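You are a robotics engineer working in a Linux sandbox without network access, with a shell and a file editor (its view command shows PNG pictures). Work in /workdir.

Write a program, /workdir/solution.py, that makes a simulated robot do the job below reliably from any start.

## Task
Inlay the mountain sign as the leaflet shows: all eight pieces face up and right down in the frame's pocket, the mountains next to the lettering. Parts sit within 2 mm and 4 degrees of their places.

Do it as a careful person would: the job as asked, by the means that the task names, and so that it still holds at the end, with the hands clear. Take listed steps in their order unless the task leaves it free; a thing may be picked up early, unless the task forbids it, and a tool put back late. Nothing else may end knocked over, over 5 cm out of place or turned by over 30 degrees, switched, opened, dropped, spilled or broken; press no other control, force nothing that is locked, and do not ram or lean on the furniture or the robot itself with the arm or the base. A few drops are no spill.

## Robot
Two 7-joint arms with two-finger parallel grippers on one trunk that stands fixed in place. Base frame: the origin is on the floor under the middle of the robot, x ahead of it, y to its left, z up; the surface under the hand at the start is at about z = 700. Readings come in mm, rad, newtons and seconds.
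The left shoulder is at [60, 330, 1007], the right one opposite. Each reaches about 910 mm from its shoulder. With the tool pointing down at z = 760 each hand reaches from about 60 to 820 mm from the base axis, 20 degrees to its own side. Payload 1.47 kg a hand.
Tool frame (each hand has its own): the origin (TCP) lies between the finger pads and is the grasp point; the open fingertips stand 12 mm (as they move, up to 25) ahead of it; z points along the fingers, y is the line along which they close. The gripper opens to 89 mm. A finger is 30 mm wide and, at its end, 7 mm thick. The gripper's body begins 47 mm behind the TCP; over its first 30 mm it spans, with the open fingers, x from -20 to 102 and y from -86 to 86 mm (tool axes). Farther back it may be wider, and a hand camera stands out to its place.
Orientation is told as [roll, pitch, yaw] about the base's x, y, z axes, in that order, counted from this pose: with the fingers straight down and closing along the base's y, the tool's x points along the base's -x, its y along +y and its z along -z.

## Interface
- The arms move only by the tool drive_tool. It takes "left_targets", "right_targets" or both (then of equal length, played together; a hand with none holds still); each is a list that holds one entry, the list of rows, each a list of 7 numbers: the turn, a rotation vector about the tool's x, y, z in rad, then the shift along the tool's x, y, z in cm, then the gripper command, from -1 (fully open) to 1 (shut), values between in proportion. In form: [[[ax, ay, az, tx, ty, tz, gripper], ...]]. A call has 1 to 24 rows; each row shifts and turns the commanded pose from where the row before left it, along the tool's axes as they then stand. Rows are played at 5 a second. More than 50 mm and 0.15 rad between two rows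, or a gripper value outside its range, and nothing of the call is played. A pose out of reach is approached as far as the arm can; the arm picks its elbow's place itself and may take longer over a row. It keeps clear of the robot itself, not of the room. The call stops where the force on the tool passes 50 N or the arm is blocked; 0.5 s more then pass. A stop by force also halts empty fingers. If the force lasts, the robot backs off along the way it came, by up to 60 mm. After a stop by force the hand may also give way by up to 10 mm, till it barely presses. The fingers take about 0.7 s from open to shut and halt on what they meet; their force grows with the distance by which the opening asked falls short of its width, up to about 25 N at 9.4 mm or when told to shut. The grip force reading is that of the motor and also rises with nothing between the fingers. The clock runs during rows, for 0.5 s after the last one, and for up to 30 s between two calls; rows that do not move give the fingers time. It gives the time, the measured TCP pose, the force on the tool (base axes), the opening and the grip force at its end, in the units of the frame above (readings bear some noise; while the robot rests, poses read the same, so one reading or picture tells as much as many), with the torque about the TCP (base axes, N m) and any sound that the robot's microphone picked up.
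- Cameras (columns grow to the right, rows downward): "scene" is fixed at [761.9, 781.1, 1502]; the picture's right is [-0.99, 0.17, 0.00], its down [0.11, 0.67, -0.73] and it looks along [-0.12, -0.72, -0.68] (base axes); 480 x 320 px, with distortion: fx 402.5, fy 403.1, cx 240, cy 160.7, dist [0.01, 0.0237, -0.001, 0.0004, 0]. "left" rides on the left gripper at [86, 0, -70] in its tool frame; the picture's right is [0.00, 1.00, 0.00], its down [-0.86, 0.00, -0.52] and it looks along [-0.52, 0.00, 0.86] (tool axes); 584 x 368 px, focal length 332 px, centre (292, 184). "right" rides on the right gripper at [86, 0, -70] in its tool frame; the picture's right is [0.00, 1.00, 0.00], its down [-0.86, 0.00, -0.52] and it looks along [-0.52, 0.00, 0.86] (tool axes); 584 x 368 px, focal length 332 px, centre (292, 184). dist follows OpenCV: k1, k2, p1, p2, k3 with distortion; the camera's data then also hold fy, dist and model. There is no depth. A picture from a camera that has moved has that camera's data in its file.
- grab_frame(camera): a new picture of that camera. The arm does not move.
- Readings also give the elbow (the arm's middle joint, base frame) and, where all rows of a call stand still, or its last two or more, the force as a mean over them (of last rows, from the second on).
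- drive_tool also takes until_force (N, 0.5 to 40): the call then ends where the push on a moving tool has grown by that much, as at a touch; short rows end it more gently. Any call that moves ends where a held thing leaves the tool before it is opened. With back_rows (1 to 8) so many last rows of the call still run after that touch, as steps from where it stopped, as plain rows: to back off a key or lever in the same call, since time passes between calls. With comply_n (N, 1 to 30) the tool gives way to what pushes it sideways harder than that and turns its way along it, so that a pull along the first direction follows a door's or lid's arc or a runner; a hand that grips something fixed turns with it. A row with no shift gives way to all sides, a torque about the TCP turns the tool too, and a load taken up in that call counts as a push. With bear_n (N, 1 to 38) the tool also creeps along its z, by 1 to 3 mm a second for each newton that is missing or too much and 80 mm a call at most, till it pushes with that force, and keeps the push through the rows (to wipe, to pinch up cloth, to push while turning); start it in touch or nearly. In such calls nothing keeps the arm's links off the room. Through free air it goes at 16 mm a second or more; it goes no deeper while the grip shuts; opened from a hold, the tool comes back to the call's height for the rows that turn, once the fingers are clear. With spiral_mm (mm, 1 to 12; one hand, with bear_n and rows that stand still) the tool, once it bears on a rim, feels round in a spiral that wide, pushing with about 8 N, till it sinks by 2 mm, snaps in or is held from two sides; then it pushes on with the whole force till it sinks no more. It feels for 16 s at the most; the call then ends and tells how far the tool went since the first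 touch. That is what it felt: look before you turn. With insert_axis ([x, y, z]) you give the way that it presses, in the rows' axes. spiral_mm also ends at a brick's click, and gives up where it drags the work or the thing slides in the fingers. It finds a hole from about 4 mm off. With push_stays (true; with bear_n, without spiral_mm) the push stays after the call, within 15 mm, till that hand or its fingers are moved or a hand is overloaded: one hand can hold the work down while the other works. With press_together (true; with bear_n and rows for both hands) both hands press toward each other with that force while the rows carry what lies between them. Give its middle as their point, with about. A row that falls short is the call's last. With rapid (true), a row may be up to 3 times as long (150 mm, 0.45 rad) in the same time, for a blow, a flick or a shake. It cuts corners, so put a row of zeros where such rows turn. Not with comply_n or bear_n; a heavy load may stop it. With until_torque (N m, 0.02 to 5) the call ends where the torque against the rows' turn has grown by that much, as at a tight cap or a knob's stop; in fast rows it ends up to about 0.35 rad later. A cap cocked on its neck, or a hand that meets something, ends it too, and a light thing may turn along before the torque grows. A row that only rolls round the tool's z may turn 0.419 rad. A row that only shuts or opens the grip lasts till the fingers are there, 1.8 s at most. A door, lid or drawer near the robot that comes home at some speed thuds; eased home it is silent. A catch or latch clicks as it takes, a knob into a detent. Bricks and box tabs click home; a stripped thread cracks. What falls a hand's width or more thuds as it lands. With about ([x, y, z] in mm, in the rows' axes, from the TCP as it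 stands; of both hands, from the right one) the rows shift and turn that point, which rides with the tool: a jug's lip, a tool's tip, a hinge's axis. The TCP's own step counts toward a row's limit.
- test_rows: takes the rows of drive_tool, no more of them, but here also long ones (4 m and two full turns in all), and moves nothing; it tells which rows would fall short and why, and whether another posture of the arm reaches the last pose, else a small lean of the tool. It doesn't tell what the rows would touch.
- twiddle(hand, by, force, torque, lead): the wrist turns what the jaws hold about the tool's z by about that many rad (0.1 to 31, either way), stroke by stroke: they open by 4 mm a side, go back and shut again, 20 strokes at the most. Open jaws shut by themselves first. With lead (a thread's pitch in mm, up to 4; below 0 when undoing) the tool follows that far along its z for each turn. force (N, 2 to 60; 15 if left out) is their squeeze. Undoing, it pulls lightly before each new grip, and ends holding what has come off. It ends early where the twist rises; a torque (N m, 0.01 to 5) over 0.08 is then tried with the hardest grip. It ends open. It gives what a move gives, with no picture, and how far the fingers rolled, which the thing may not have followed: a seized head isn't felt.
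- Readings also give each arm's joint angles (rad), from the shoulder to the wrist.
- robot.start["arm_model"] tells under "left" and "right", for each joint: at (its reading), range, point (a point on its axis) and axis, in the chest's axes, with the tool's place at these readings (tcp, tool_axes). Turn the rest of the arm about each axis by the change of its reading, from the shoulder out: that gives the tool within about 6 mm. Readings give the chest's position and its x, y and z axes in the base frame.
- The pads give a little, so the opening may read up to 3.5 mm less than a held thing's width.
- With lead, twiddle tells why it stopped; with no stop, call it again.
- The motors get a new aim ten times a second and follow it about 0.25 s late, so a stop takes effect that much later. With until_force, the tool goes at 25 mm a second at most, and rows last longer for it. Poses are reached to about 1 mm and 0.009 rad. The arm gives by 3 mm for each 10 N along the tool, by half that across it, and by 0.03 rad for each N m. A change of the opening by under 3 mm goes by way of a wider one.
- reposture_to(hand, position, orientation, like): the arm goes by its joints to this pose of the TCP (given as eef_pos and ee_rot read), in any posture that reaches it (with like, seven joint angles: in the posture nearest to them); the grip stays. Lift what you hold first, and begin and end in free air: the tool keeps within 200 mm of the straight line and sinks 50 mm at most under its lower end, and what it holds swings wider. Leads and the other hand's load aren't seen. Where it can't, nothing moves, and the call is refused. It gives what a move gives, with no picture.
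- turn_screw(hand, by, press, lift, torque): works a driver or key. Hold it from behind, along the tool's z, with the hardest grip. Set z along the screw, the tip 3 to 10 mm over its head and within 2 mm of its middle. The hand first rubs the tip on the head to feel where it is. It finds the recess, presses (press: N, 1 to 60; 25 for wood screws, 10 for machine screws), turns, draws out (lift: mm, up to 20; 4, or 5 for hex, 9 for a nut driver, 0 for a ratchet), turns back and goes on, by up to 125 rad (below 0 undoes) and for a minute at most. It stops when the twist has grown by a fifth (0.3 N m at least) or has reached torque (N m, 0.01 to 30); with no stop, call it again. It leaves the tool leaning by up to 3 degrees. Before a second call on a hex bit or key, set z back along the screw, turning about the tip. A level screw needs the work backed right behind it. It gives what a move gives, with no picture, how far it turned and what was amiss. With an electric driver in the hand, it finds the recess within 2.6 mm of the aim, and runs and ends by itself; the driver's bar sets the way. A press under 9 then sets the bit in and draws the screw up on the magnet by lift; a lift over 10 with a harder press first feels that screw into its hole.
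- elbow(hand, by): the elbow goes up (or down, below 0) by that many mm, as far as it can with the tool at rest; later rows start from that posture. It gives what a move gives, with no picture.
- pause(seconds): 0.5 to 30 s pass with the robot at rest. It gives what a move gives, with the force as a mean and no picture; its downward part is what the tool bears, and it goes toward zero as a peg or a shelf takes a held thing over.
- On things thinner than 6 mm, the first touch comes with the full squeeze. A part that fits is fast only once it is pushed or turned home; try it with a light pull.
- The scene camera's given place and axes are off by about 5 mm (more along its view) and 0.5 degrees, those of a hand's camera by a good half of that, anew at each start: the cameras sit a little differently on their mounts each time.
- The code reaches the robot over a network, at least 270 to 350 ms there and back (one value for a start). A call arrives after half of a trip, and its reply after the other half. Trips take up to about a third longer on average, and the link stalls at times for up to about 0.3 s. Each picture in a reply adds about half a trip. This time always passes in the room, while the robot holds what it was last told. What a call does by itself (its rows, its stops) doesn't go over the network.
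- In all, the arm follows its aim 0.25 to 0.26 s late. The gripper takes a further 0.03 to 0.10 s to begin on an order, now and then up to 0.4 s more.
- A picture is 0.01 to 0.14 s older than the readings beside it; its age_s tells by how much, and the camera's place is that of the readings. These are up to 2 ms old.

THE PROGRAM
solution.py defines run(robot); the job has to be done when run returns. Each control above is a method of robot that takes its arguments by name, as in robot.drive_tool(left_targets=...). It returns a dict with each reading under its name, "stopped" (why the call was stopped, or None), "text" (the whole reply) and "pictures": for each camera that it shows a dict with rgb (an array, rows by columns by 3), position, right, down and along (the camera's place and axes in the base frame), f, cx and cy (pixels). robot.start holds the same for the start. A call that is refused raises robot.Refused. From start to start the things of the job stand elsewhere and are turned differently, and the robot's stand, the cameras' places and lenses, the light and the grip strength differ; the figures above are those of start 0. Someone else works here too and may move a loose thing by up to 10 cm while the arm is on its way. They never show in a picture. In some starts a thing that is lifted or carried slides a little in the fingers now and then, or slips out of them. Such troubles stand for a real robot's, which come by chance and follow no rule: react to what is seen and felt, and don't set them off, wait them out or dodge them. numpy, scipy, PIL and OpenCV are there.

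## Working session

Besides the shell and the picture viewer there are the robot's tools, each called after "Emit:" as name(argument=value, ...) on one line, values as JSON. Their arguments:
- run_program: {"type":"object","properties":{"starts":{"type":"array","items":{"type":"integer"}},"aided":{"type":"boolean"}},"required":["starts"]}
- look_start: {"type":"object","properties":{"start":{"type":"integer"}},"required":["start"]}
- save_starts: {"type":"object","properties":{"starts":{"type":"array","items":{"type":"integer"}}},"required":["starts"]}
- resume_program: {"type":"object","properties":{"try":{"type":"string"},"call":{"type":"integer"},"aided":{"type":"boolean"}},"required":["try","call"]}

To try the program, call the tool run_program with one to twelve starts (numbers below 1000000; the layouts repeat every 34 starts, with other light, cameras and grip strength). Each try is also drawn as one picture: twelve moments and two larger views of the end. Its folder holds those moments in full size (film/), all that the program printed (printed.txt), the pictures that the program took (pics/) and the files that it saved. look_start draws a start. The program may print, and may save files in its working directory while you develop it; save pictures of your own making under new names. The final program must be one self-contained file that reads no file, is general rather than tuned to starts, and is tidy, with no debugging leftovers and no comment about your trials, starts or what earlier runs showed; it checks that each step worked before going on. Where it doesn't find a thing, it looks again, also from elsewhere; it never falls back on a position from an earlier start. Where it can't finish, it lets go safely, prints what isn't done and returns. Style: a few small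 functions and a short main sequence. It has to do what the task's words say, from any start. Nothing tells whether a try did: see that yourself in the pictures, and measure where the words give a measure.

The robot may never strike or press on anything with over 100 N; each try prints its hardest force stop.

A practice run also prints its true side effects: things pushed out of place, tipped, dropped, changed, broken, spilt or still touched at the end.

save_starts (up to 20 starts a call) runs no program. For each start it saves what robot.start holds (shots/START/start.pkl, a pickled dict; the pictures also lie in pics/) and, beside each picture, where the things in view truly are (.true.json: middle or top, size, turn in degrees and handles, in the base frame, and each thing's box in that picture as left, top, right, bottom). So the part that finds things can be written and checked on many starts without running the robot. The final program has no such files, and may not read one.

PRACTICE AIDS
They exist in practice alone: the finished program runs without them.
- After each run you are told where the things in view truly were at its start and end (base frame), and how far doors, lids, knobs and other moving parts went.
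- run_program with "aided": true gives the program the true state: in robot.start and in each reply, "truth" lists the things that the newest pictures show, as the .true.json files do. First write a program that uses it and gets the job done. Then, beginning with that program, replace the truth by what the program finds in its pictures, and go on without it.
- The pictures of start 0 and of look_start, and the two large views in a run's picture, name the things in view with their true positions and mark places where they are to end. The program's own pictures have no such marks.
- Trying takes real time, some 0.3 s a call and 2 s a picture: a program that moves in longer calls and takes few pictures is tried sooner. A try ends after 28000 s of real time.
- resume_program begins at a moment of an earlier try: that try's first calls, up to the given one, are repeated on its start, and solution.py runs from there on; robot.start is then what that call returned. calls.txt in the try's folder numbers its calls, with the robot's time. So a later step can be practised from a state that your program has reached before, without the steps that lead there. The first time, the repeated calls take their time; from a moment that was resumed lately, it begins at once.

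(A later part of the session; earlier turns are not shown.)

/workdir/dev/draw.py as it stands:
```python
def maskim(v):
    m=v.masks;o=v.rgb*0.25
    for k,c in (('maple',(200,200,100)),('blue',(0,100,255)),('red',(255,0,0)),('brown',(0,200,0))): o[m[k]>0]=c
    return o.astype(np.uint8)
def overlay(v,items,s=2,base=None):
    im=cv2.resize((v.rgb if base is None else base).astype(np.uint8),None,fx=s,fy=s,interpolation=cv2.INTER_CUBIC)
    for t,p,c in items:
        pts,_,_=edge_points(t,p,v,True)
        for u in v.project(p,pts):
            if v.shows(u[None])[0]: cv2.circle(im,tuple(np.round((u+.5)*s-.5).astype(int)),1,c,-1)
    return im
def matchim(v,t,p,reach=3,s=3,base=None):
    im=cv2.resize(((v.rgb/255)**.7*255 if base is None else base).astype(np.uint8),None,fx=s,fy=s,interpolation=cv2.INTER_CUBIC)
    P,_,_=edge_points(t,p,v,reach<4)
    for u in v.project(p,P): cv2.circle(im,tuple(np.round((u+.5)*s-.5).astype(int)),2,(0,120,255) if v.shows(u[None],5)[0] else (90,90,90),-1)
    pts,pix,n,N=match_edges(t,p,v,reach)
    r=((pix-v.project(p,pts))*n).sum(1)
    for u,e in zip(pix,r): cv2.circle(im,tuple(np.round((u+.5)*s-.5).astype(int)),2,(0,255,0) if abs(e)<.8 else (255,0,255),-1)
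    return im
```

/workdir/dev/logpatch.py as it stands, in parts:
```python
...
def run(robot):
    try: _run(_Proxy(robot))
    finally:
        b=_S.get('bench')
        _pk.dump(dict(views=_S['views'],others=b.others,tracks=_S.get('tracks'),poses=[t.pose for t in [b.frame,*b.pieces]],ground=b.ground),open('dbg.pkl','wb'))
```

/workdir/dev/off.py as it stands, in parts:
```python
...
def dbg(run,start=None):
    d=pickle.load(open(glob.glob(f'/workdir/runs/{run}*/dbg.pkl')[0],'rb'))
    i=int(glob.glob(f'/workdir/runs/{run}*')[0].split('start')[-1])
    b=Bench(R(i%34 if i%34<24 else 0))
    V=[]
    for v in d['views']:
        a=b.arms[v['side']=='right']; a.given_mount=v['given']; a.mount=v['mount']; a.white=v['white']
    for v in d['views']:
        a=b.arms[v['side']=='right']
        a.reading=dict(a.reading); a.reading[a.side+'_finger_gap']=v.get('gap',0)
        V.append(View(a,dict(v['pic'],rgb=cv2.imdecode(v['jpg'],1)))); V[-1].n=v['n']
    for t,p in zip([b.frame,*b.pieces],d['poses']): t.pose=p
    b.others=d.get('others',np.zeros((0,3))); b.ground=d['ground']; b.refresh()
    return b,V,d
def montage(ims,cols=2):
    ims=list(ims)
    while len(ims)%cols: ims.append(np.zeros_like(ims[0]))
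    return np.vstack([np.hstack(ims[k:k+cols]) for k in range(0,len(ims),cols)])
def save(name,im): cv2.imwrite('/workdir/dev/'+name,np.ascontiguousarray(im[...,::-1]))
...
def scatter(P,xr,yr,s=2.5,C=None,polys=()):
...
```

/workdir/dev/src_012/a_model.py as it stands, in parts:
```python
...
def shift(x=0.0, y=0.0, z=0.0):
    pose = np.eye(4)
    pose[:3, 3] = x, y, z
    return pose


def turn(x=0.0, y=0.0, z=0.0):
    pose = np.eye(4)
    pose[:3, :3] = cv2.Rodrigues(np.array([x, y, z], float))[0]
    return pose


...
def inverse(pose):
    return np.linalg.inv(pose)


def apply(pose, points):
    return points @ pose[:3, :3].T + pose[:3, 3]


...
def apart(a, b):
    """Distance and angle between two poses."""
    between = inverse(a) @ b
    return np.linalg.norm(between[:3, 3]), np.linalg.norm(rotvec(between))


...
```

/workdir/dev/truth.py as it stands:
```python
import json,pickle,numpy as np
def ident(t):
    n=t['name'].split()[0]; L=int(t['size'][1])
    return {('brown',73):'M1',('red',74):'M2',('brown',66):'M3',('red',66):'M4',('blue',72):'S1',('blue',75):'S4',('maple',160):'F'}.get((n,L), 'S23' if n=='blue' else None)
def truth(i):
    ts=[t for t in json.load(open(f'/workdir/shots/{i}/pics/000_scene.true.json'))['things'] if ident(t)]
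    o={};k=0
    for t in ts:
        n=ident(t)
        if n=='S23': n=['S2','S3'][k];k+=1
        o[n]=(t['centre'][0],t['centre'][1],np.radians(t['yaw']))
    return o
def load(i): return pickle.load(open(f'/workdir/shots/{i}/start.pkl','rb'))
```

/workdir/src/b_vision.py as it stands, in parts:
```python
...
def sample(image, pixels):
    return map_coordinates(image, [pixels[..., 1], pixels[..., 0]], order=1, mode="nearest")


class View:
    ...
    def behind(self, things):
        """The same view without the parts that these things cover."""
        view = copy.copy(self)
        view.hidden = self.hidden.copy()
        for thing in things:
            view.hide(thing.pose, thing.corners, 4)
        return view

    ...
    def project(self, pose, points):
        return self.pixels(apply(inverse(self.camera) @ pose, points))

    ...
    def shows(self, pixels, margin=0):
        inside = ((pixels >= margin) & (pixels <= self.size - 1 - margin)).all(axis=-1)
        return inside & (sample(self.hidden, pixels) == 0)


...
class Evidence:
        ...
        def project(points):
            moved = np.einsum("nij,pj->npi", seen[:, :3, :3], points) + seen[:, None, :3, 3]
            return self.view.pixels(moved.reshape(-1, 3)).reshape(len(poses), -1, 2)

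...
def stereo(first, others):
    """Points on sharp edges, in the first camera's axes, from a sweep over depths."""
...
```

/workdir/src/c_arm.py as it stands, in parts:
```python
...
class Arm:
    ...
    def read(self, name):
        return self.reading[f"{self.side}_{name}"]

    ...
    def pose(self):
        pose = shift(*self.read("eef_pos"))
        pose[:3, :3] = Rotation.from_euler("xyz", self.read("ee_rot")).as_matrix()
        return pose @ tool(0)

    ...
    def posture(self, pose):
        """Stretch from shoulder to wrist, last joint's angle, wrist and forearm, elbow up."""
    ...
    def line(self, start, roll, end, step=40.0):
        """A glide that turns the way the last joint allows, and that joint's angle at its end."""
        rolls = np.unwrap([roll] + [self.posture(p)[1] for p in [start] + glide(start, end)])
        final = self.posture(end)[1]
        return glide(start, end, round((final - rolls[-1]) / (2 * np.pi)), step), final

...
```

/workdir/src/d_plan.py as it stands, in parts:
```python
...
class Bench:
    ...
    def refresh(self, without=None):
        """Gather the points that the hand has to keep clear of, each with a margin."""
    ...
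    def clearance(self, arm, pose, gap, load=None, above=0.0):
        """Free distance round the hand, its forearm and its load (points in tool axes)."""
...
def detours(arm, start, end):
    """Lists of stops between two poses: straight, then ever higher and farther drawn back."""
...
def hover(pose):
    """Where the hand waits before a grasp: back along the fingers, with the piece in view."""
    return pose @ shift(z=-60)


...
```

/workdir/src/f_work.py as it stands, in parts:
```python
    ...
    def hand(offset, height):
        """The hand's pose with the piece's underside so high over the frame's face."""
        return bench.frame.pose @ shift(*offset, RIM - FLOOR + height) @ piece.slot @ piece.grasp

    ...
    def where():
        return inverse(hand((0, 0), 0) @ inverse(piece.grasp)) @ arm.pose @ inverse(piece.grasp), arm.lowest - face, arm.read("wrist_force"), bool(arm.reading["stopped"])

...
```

View /workdir/dev/a.png

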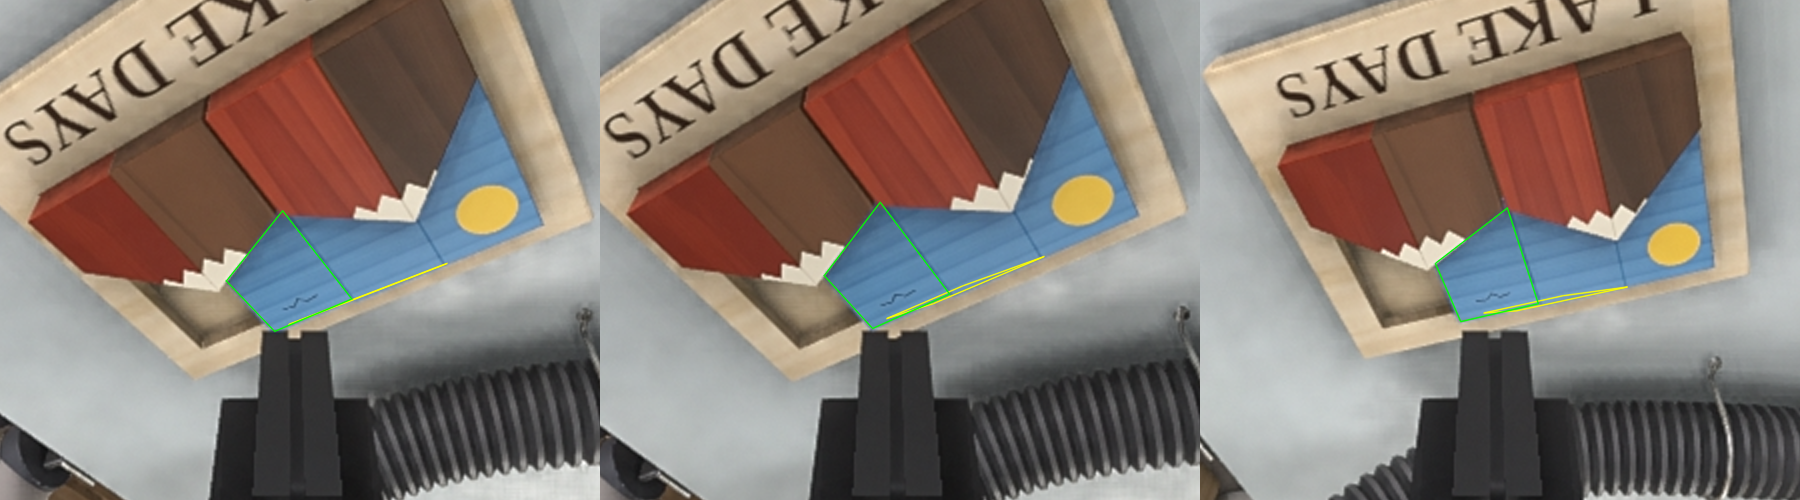

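```bash
cd /workdir; cat > dev/clouds.py <<'E'
exec(open('/workdir/dev/off.py').read())
import os
def scans_of(run):
    b,V,d=dbg(run)
    # survey scans: triples after the first three looks
    W=[v for v in V[3:] if v.hand[2,3]>960][:21]
    S=[]; k=0
    while k+2<len(W):
        if all(abs(apart(W[k].hand,W[k+j].hand)[0]-65)<6 and apart(W[k].hand,W[k+j].hand)[1]<.05 for j in (1,2)): S.append(W[k:k+3]); k+=3
        else: k+=1
    f=f'/workdir/dev/cl_{run}.pkl'
    if not os.path.exists(f): pickle.dump([stereo(s[0],s[1:]) for s in S],open(f,'wb'))
    return b,V,d,S,pickle.load(open(f,'rb'))
if __name__=='__main__':
    for r in sys.argv[1:]:
        b,V,d,S,C=scans_of(r); print(r,len(S),[len(c) for c in C],flush=True)
E
python3 dev/clouds.py 015_start0 015_start17 015_start22 015_start1/ 012_start21 > /tmp/a.txt 2>&1 & python3 dev/clouds.py 015_start2/ 015_start3 015_start4 015_start5 > /tmp/b.txt 2>&1; wait; cat /tmp/a.txt /tmp/b.txt; ls runs
```

```text
015_start0 7 [9192, 7104, 4290, 2957, 3344, 3947, 5245]
015_start17 7 [5713, 3113, 1693, 6391, 4444, 3725, 3737]
015_start22 7 [6215, 7995, 2911, 8082, 6674, 3381, 1505]
Traceback (most recent call last):
  File "/workdir/dev/clouds.py", line 16, in <module>
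    b,V,d,S,C=scans_of(r); print(r,len(S),[len(c) for c in C],flush=True)
              ~~~~~~~~^^^
  File "/workdir/dev/clouds.py", line 4, in scans_of
    b,V,d=dbg(run)
          ~~~^^^^^
  File "<string>", line 10, in dbg
IndexError: list index out of range
Traceback (most recent call last):
  File "/workdir/dev/clouds.py", line 16, in <module>
    b,V,d,S,C=scans_of(r); print(r,len(S),[len(c) for c in C],flush=True)
              ~~~~~~~~^^^
  File "/workdir/dev/clouds.py", line 4, in scans_of
    b,V,d=dbg(run)
          ~~~^^^^^
  File "<string>", line 10, in dbg
IndexError: list index out of range
002_start1
004_start21
005_start21
006_start0
007_start17
008_start0
009_start0
009_start17
009_start21
010_start0
011_start0
012_start0
012_start17
012_start21
012_start22
013_start17
013_start21
014_start17
014_start21
015_start0
015_start1
015_start17
015_start2
015_start22
015_start3
015_start4
015_start5
```

```bash
cd /workdir; python3 - <<'E'
p='dev/off.py'; s=open(p).read()
s=s.replace("d=pickle.load(open(glob.glob(f'/workdir/runs/{run}*/dbg.pkl')[0],'rb'))","d=pickle.load(open(f'/workdir/runs/{run}/dbg.pkl','rb'))")
s=s.replace("i=int(glob.glob(f'/workdir/runs/{run}*')[0].split('start')[-1])","i=int(run.split('start')[-1])")
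open(p,'w').write(s)
E
python3 dev/clouds.py 015_start1 012_start21 012_start17 012_start22 > /tmp/a.txt 2>&1 & python3 dev/clouds.py 015_start2 015_start3 015_start4 015_start5 > /tmp/b.txt 2>&1; wait; cat /tmp/a.txt /tmp/b.txt
cat > dev/t10.py <<'E'
exec(open('/workdir/dev/clouds.py').read().split("if __name__")[0])
from scipy.sparse.csgraph import connected_components
def edge_dist(view):
    grey = 330 * np.sqrt(view.rgb.mean(2) / float(view.arm.white.mean()))
    im=cv2.GaussianBlur(grey, (0, 0), 0.8) - cv2.GaussianBlur(grey, (0, 0), 30)
    e=cv2.Canny((128 + im / 2).clip(0, 255).astype(np.uint8), 10, 15, L2gradient=True)
    return cv2.distanceTransform(255-e,cv2.DIST_L2,3)
ims=[]
for r in sys.argv[1:]:
    b,V,d,S,C=scans_of(r)
    P=np.concatenate([apply(s[0].camera,c) for s,c in zip(S,C)]); src=np.concatenate([np.full(len(c),k) for k,c in enumerate(C)])
    k=(P[:,2]>710)&(P[:,2]<995); P,src=P[k],src[k]
    k=np.unique(np.round(P/4),axis=0,return_index=True)[1]; P,src=P[k],src[k]
    k=cKDTree(P).query_ball_point(P,20,return_length=True)>=12; P,src=P[k],src[k]
    yes=np.zeros(len(P)); n=np.zeros(len(P))
    for j,s in enumerate(S):
        v=s[0]; pix=v.project(np.eye(4),P); ok=v.shows(pix,5)&(src!=j)&(apply(inverse(v.camera),P)[:,2]>80)
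        n+=ok; yes+=ok&(sample(edge_dist(v),pix)<3)
    t=cKDTree(P); nb=t.query_ball_point(P,15)
    Y=np.array([yes[i].sum() for i in nb]); N=np.array([n[i].sum() for i in nb]); M=np.array([len(i) for i in nb])
    frac=(Y+1)/(N+1)
    lab=connected_components(t.sparse_distance_matrix(t,25))[1]
    print(r)
    for l in np.unique(lab):
        q=lab==l
        if P[q,2].min()>760 and np.hypot(*(P[q].mean(0)-b.frame.pose[:3,3])[:2])<380: print('  ',q.sum(),P[q].mean(0).round(),'zmin',P[q,2].min().round(),'scans',np.bincount(src[q],minlength=7),'views',n[q].mean().round(1),'frac',(yes[q].sum()/max(1,n[q].sum())).round(2),'gap',cKDTree(P[~q]).query(P[q])[0].min().round())
    col=np.where((frac<.5)[:,None],[255,0,0],np.where((N/M<1)[:,None],[0,160,0],[0,0,220]))
    ims.append(scatter(P,(300,1000),(-400,400),.85,col))
save('a.png',montage(ims,3))
E
python3 dev/t10.py 015_start0 015_start17 015_start22 015_start1 015_start2 015_start3 015_start4 015_start5 012_start21
```

```text
015_start1 7 [7453, 8877, 3277, 2309, 4149, 7295, 4034]
012_start21 7 [7511, 5474, 2778, 5785, 3864, 4955, 6708]
012_start17 6 [5824, 3084, 1766, 6610, 4693, 3691]
012_start22 7 [6218, 7904, 2912, 8374, 7017, 3501, 1461]
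015_start2 7 [4464, 7247, 3976, 2975, 3806, 4415, 5069]
015_start3 7 [5566, 8248, 5494, 3082, 1644, 4538, 5498]
015_start4 7 [6123, 7778, 5384, 3578, 3599, 4551, 5181]
015_start5 7 [6875, 6814, 9227, 3277, 2297, 4356, 4064]
015_start0
   8 [909. -20. 965.] zmin 964.0 scans [8 0 0 0 0 0 0] views 1.0 frac 1.0 gap 29.0
   2 [921.  -9. 818.] zmin 816.0 scans [0 0 0 0 2 0 0] views 1.0 frac 1.0 gap 68.0
015_start17
   1 [ 549. -450.  815.] zmin 815.0 scans [0 0 0 0 1 0 0] views 1.0 frac 1.0 gap 40.0
   13 [ 648. -165.  943.] zmin 939.0 scans [13  0  0  0  0  0  0] views 3.0 frac 0.33 gap 166.0
015_start22
   26 [ 660. -290.  776.] zmin 768.0 scans [26  0  0  0  0  0  0] views 3.2 frac 0.99 gap 41.0
015_start1
   19 [941. -28. 829.] zmin 820.0 scans [ 0  0  3  0  0  0 16] views 2.0 frac 1.0 gap 53.0
   23 [955. -97. 930.] zmin 925.0 scans [ 0  0  7  0  0  0 16] views 1.0 frac 1.0 gap 48.0
   12 [ 957. -138.  778.] zmin 767.0 scans [ 0  0  1  0  0  0 11] views 3.0 frac 1.0 gap 50.0
015_start2
   52 [948. -52. 812.] zmin 767.0 scans [ 0  0  0 18 20  0 14] views 2.0 frac 1.0 gap 48.0
015_start3
015_start4
   48 [926.  37. 896.] zmin 881.0 scans [ 0  0  0  0 43  0  5] views 2.0 frac 1.0 gap 31.0
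015_start5
   22 [493. -41. 979.] zmin 978.0 scans [ 0  0 22  0  0  0  0] views 3.3 frac 0.67 gap 156.0
   11 [ 637. -117.  951.] zmin 949.0 scans [ 0  0 11  0  0  0  0] views 2.9 frac 0.31 gap 131.0
012_start21
   7 [ 80. 300. 932.] zmin 926.0 scans [0 0 7 0 0 0 0] views 1.0 frac 0.0 gap 53.0
   1 [104. 346. 808.] zmin 808.0 scans [0 0 0 1 0 0 0] views 1.0 frac 0.0 gap 54.0
   120 [567. -13. 799.] zmin 771.0 scans [ 0 87  0  0 33  0  0] views 1.1 frac 0.99 gap 44.0
   45 [612.  31. 870.] zmin 856.0 scans [ 0  0  0  0 25 20  0] views 2.0 frac 0.99 gap 33.0
   4 [613. 563. 790.] zmin 787.0 scans [0 0 0 0 0 4 0] views 3.0 frac 0.42 gap 69.0
   17 [675.  50. 827.] zmin 824.0 scans [ 0  0  0  0  0 17  0] views 2.0 frac 0.03 gap 67.0
```

View /workdir/dev/a.png

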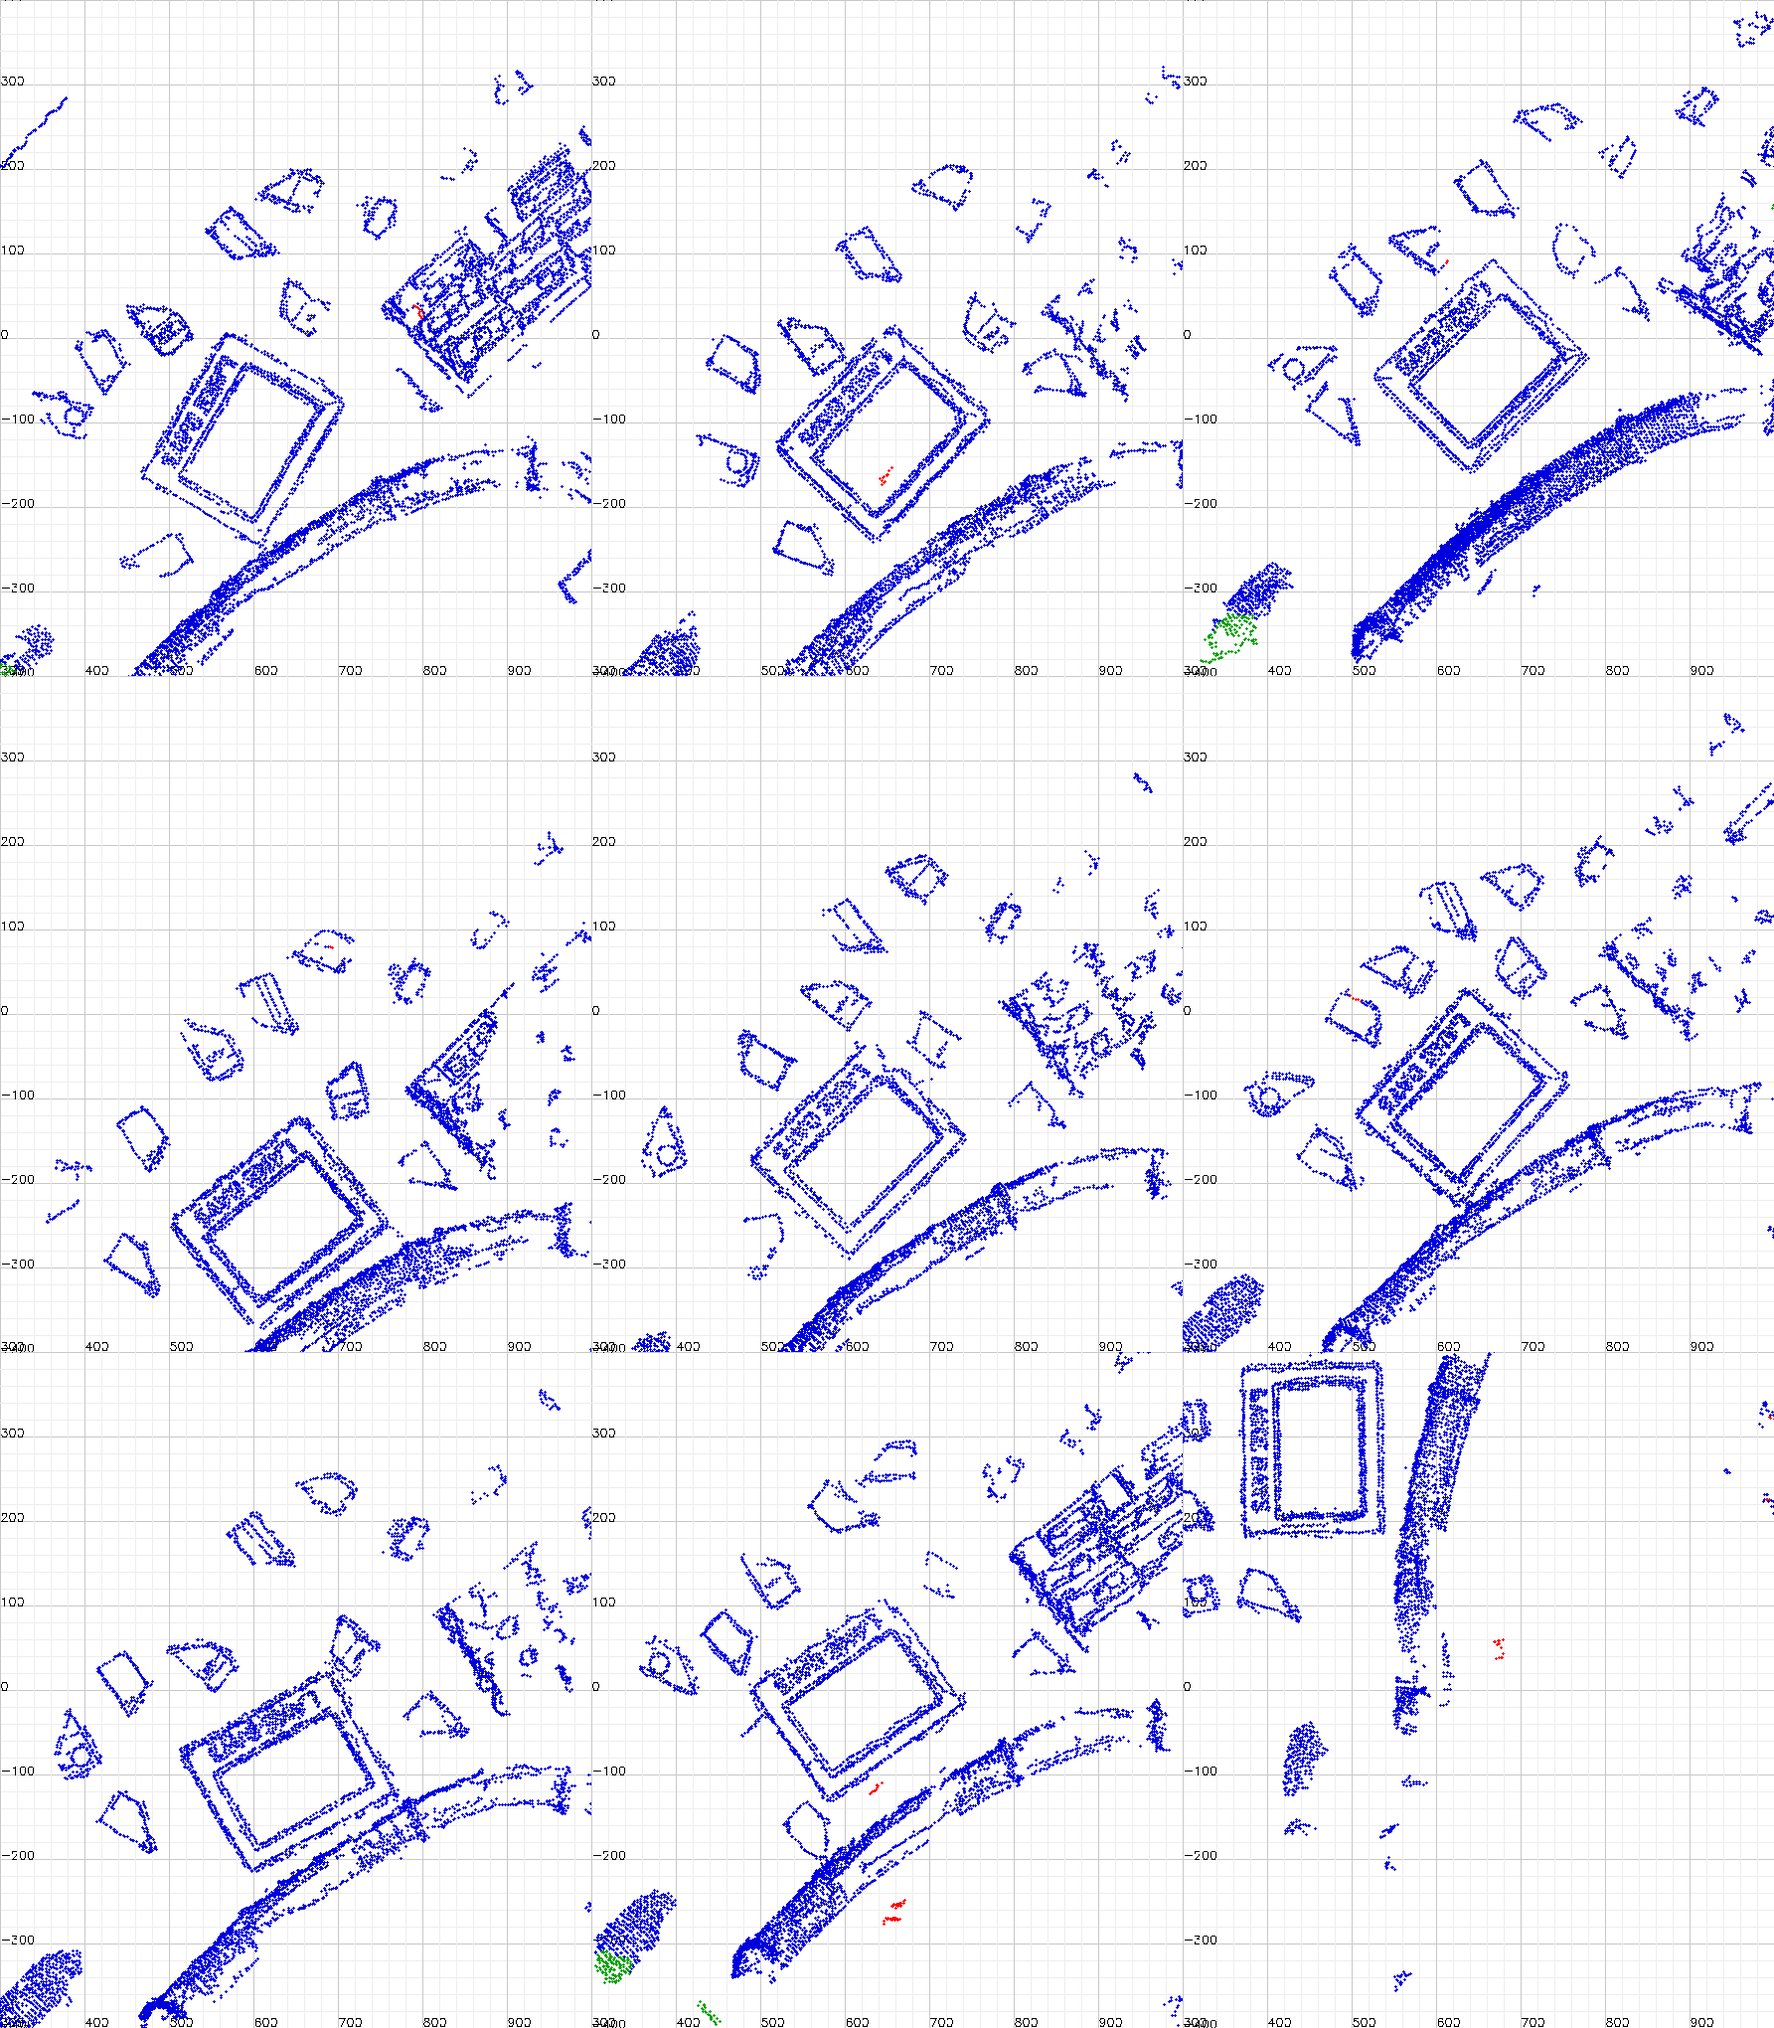

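```bash
cd /workdir; sed -n 35,38p runs/015_start5/printed.txt | cut -c1-200; sed -n 95,103p runs/015_start5/calls.txt | cut -c1-250; cat > /tmp/q.py <<'E'
exec(open('/workdir/dev/off.py').read())
b,V,d=dbg('015_start5')
piece=b.pieces[0]; arm=b.arms[1]; start=V[-1].hand; grasp=inverse(piece.pose)@start
b.refresh(without=piece)
goal=shift(594.1,132.4,699.3)@turn(z=np.radians(-87.8)); end=hover(goal@grasp)
load=apply(inverse(grasp),piece.shell)
print([b.clearance(arm,p,39.9,load) for p in (start,end)], b.clearance(arm,start,39.9))
for stops in detours(arm,start,end):
    path=[]; angle=-1.78
    for a,c in zip(stops,stops[1:]):
        if np.abs(a-c).max()>1e-3:
            leg,angle=arm.line(a,angle,c,step=30); path+=leg
    cl=[b.clearance(arm,p,39.9,load) for p in path]; k=np.argmin(cl)
    print(round(stops[1][2,3]),len(path),round(min(cl),1),k,path[k][:3,3],round(max(arm.posture(p)[3]@p[:3,2] for p in path),2))
save('a.png',montage([v.rgb.astype(np.uint8) for v in V[-7:]],2))
E
python3 /tmp/q.py
```

```text
[94 160s] PLAN brown mountain piece 1 right 0.58 39.70 57.70 <-2.6 -5.0 37.5 az 90.0 z -0.00,0.09> <534.1 -143.6 699.3 yaw -144.9 tilt 0.0,0.0>
[97 178s]   at right <552.0 -160.5 797.1 az -42.8 z 0.07,-0.06> stretch 435 roll -1.93/-1.80
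[98 178s]   track brown mountain piece 1 [0.93] <-0.0 0.2 0.0 yaw -0.4 tilt -0.0,0.0>
Looking again: the fingers met something beside the brown mountain piece 1.
95 168.3 s test_rows
96 174.8 s drive_tool
97 178.5 s drive_tool
98 178.9 s grab_frame
99 183.4 s drive_tool
100 185.9 s drive_tool
101 186.7 s test_rows
102 192.0 s drive_tool
103 192.3 s grab_frame
[np.float64(15.782417053528757), 30.0] 18.021433479217585
797 12 -7.0 6 [570.69  14.3  798.92] 0.79
802 13 -4.2 6 [570.69  14.3  801.74] 0.79
872 19 0.4 2 [ 550.19 -157.34  845.35] 0.78
802 18 -0.3 4 [561.94 -49.38 826.11] 0.78
837 20 0.8 1 [ 552.87 -159.76  819.24] 0.78
872 21 -0.7 5 [ 550.16 -142.68  869.93] 0.78
837 21 0.8 1 [ 552.87 -159.76  819.24] 0.78
872 22 -6.8 8 [562.46 -66.03 871.74] 0.78
872 22 -7.1 8 [559.55 -63.4  871.74] 0.78
872 22 -6.9 8 [560.57 -66.1  871.74] 0.78
941 24 -19.9 10 [556.64 -60.76 919.15] 0.77
872 25 -22.8 8 [558.19 -73.97 890.62] 0.78
941 26 -2.5 9 [550.41 -86.93 940.18] 0.77
907 24 -22.7 8 [559.72 -92.81 906.74] 0.78
907 24 -22.8 8 [556.42 -89.82 906.74] 0.78
907 24 -22.1 8 [558.37 -92.86 906.74] 0.78
941 25 -11.7 10 [556.64 -60.76 930.28] 0.77
907 25 -22.9 8 [557.01 -92.91 913.5 ] 0.78
941 26 -2.5 9 [550.41 -86.93 940.18] 0.77
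942 26 -2.1 8 [ 556.98 -119.59  941.74] 0.77
942 26 -2.0 2 [ 551.09 -158.15  860.08] 0.77
942 26 -2.1 2 [ 552.87 -159.76  860.08] 0.77
942 26 -1.3 8 [ 549.6  -112.91  941.74] 0.77
942 26 -2.1 2 [ 552.87 -159.76  860.08] 0.77
942 26 -1.4 7 [ 545.54 -139.    941.74] 0.77
977 28 -1.4 2 [ 552.87 -159.76  864.24] 0.77
977 28 -1.4 2 [ 551.34 -158.38  864.24] 0.77
977 28 -1.4 2 [ 552.87 -159.76  864.24] 0.77
977 28 -0.1 2 [ 549.81 -157.    864.24] 0.77
977 29 -1.4 2 [ 552.87 -159.76  864.24] 0.77
977 29 -0.1 2 [ 549.81 -157.    864.24] 0.77
1012 31 -2.2 1 [ 552.87 -159.76  841.12] 0.77
1012 32 -2.1 2 [ 551.68 -158.69  860.08] 0.77
1012 31 -2.2 1 [ 552.87 -159.76  841.12] 0.77
1012 32 -1.4 2 [ 550.49 -157.61  860.08] 0.77
1012 31 -2.2 1 [ 552.87 -159.76  841.12] 0.77
1012 32 -1.4 2 [ 550.49 -157.61  860.08] 0.77
1030 32 -2.1 2 [ 552.87 -159.76  865.15] 0.77
1030 32 -1.7 2 [ 551.68 -158.69  865.15] 0.77
1030 32 -2.1 2 [ 552.87 -159.76  865.15] 0.77
1030 32 -1.0 2 [ 550.49 -157.61  865.15] 0.77
1030 32 -2.1 2 [ 552.87 -159.76  865.15] 0.77
1030 32 -1.0 2 [ 550.49 -157.61  865.15] 0.77
```

View /workdir/dev/a.png

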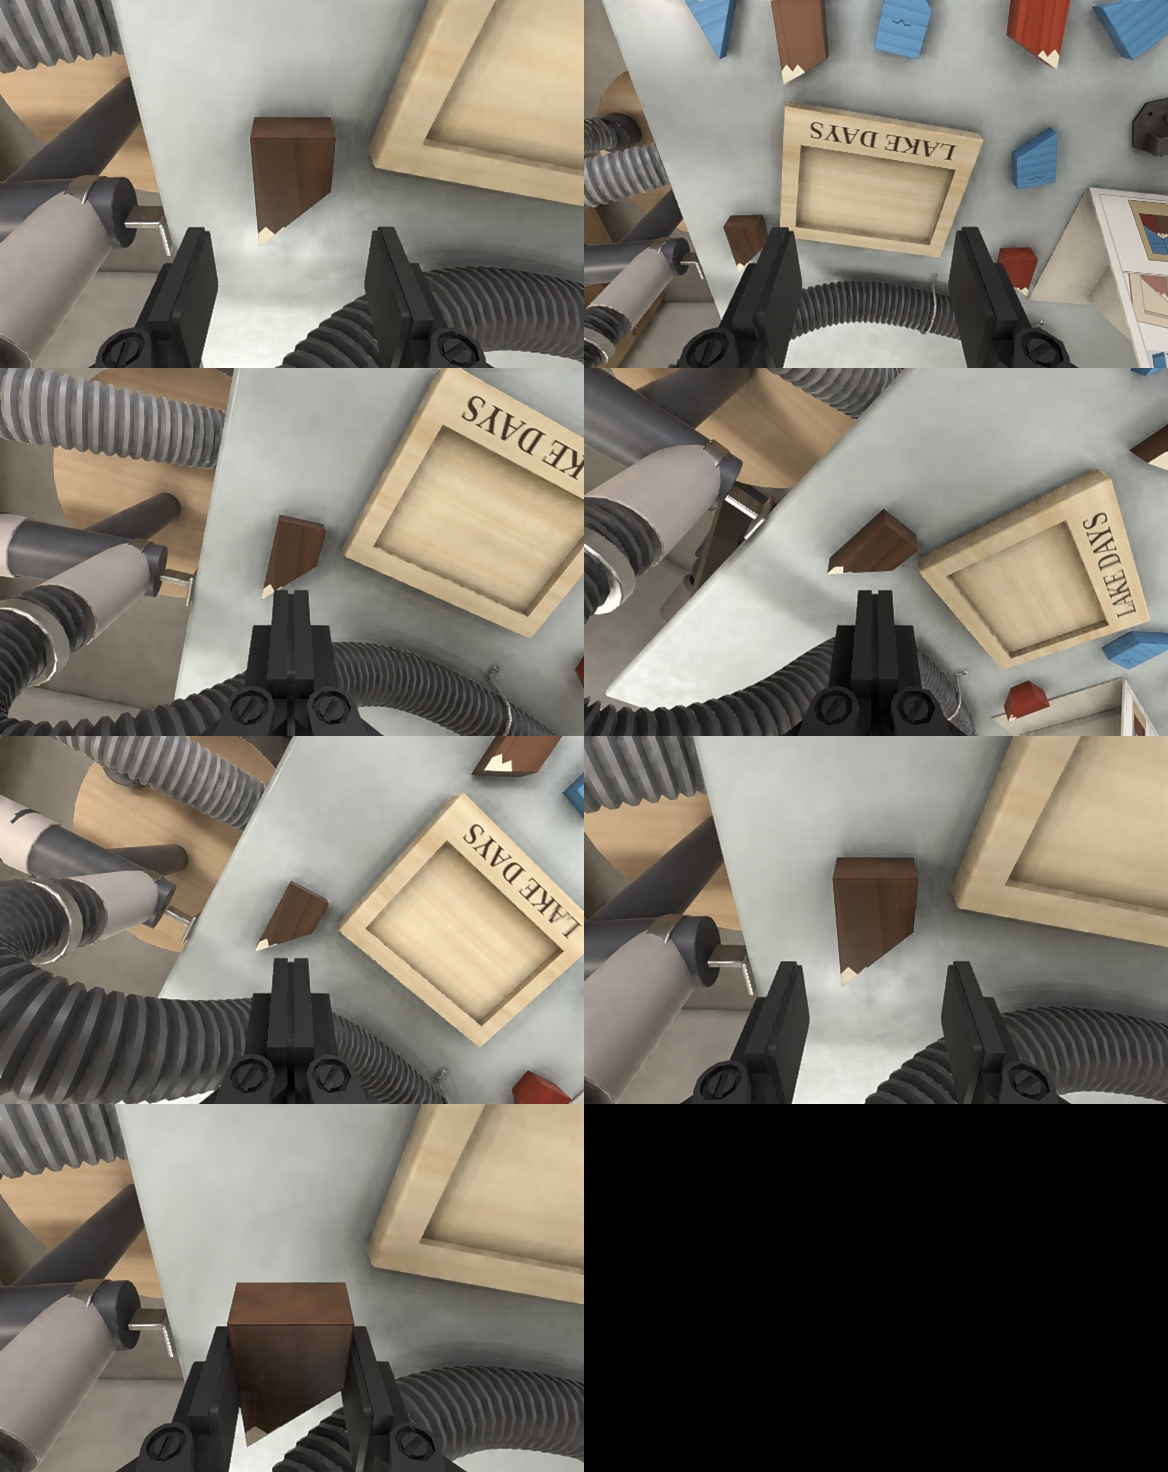

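```bash
cd /workdir; sed -n 59,94p runs/015_start2/printed.txt | cut -c1-200; sed -n 104,120p runs/015_start1/printed.txt | cut -c1-200; cat > /tmp/q.py <<'E'
exec(open('/workdir/dev/off.py').read())
b,V,d=dbg('015_start2')
ims=[v.rgb.astype(np.uint8) for v in V if 150<=v.n<=178]
b,V,d=dbg('015_start1')
for k,nm,p0,p1 in d['tracks']:
    if nm=='frame' and p1 is None:
        v=V[k]; b.frame.pose=p0
        for p in b.pieces[:4]: p.inlaid=True
        b.refresh()
        ims.append(matchim(v.behind(b.pieces[:4]),b.frame,p0,3,1))
save('a.png',montage(ims,3))
E
python3 /tmp/q.py
```

```text
[134 236s] PLAN red mountain piece 2 right 0.00 39.70 57.70 <1.5 0.0 42.6 az 90.0 z 0.00,0.00> None
[136 240s]   at right <604.3 101.4 800.7 az -53.1 z 0.00,-0.00> stretch 620 roll -1.54/-1.45
[137 240s]   track red mountain piece 2 [1.00] <0.3 1.1 0.0 yaw -0.6 tilt 0.0,0.0>
[140 247s] gripped 39.90 39.70 <0.1 0.9 -0.2 yaw -0.0 tilt -0.2,0.1> [0.00 0.20 0.00]
[141 250s]   at right <604.4 100.1 806.1 az -53.9 z -0.00,0.00> stretch 620 roll -1.54/-1.44
[142 250s]   watch red mountain piece 2 0.78 <-0.1 -0.5 -0.0 yaw 0.0 tilt 0.0,0.7>
  STOP stopped in row 11 (right hand): the held thing left the tool; the commanded pose is now the measured one
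[143 254s]   at right <622.6 -131.5 806.0 az -45.5 z -0.00,0.01> stretch 523 roll -2.02/-1.90
Looking again: the red mountain piece 2 slipped out of the fingers.
[145 257s]   at right <537.5 -77.5 958.2 az -45.0 z 0.00,-0.00> stretch 504 roll -1.87/-1.80
[146 257s] frame [0.87 0.00 0.00] <615.9 -158.7 699.3 yaw -135.0 tilt -0.0,-0.0>
[148 262s]   at right <637.3 -110.6 900.9 az -120.1 z 0.10,0.17> stretch 521 roll -0.82/-0.77
[151 266s]   at right <563.5 -69.8 882.3 az -45.1 z 0.11,-0.10> stretch 495 roll -1.72/-1.63
[154 270s]   at right <609.4 -126.9 929.1 az -15.0 z -0.28,0.08> stretch 599 roll -2.61/-2.48
[155 270s] found blue sky piece 4 0.96 <592.3 13.7 699.3 yaw -129.4 tilt -0.0,-0.0>
[155 270s] found blue sky piece 1 0.89 <384.5 -158.7 699.3 yaw -158.2 tilt 0.0,0.0>
[155 270s] found brown mountain piece 3 0.87 <502.3 -59.7 699.3 yaw 65.2 tilt 0.0,0.0>
[155 270s] found red mountain piece 4 0.86 <822.9 -114.4 699.3 yaw -137.3 tilt 0.0,0.0>
[155 270s] found blue sky piece 3 0.85 <705.2 -32.6 699.3 yaw -129.0 tilt -0.0,0.0>
[155 270s] found red mountain piece 2 0.74 <518.7 -17.7 699.3 yaw 67.7 tilt 0.0,0.0>
[155 270s] PLAN red mountain piece 2 right 0.40 73.56 89.00 <-18.3 6.4 30.2 az -0.0 z -0.00,0.00> <456.5 -231.7 699.3 yaw -135.0 tilt 0.0,0.0>
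[158 288s]   at right <504.9 -32.3 790.5 az 67.9 z -0.00,0.00> stretch 461 roll 2.54/2.36
[159 288s]   track red mountain piece 2 [0.67 0.41] <-1.1 0.0 0.0 yaw 2.1 tilt -0.0,0.0>
[163 297s] gripped 65.40 73.56 <0.6 -0.1 -0.5 yaw -0.7 tilt 0.0,-0.2> [-0.10 0.00 0.10]
Looking again: the fingers missed the red mountain piece 2.
[168 308s]   at right <560.0 -254.7 958.8 az 60.0 z 0.00,0.00> stretch 472 roll 2.24/2.17
[169 308s] frame [0.91 0.00 0.00] <616.3 -158.5 699.3 yaw -134.9 tilt 0.0,-0.0>
[171 314s]   at right <540.0 -26.3 900.5 az 165.1 z 0.19,-0.05> stretch 479 roll 0.99/0.92
[174 318s]   at right <519.2 -103.5 881.8 az 90.1 z 0.00,0.14> stretch 437 roll 1.87/1.78
[178 321s] found blue sky piece 3 0.92 <705.1 -32.6 699.3 yaw -129.1 tilt -0.0,0.0>
[178 321s] found blue sky piece 1 0.89 <384.4 -159.7 699.3 yaw -157.9 tilt 0.0,-0.0>
[178 321s] found brown mountain piece 3 0.89 <499.7 -59.2 699.3 yaw 67.7 tilt 0.0,-0.0>
[178 321s] found blue sky piece 2 0.88 <688.3 161.1 699.3 yaw -129.8 tilt 0.0,-0.0>
[178 321s] found blue sky piece 4 0.85 <593.2 14.0 699.3 yaw -128.8 tilt -0.0,-0.0>
[178 321s] located red mountain piece 2 0.89 <514.2 -12.9 723.0 az 68.7 z -0.00,0.00> <-9.5 -162.6 10.7 az -156.4 z -0.00,-0.01>
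Looking again: no way to get hold of the red mountain piece 2.
[211 400s] PLAN blue sky piece 1 right 0.51 39.70 57.70 <2.7 18.7 38.5 az -90.0 z 0.00,-0.14> None
[213 403s]   at right <388.3 -178.1 796.7 az -100.4 z -0.02,-0.14> stretch 309 roll -0.77/-0.76
[214 403s]   track blue sky piece 1 [0.80] <-0.1 -1.3 0.0 yaw 0.2 tilt 0.0,-0.0>
[218 412s] gripped 39.60 39.70 <-0.0 0.1 0.1 yaw -0.0 tilt 0.0,-0.2> [-0.70 1.30 0.50]
[219 415s]   at right <387.6 -178.2 802.0 az -99.9 z -0.03,-0.14> stretch 311 roll -0.78/-0.78
[220 415s]   watch blue sky piece 1 0.93 <-1.4 0.6 -0.0 yaw -0.0 tilt 0.0,-0.8>
[221 421s]   at right <713.2 -249.5 801.2 az 128.8 z -0.08,0.10> stretch 600 roll 0.93/0.78
[222 421s]   watch blue sky piece 1 0.87 <-0.0 -0.2 -0.0 yaw 0.0 tilt 0.0,-0.3>
[222 421s]   track frame [0.94] <-0.6 -0.9 -0.1 yaw 0.1 tilt -0.0,-0.0>
[225 426s]   watch blue sky piece 1 0.87 <0.0 0.0 -0.0 yaw -0.0 tilt 0.0,-0.0>
[225 426s]   track frame [0.58 0.56] <-0.3 -0.7 -0.0 yaw -0.0 tilt -0.0,-0.0>
Looking again: the frame is not where it was.
[227 433s]   at right <464.9 -159.5 797.2 az 128.8 z -0.08,0.09> stretch 377 roll 1.11/1.00
[229 440s] laid <-0.5 -1.2 0.5 yaw 0.2 tilt -0.4,-0.4>
[231 444s]   at right <463.9 -159.0 798.2 az 128.9 z -0.07,0.10> stretch 374 roll 1.11/1.00
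[233 448s]   at right <684.2 -341.8 955.5 az 119.7 z -0.00,-0.00> stretch 583 roll 1.04/0.87
[234 448s] frame [0.81 0.00 0.00] <631.8 -245.0 699.5 yaw -141.4 tilt 0.0,0.0>
```

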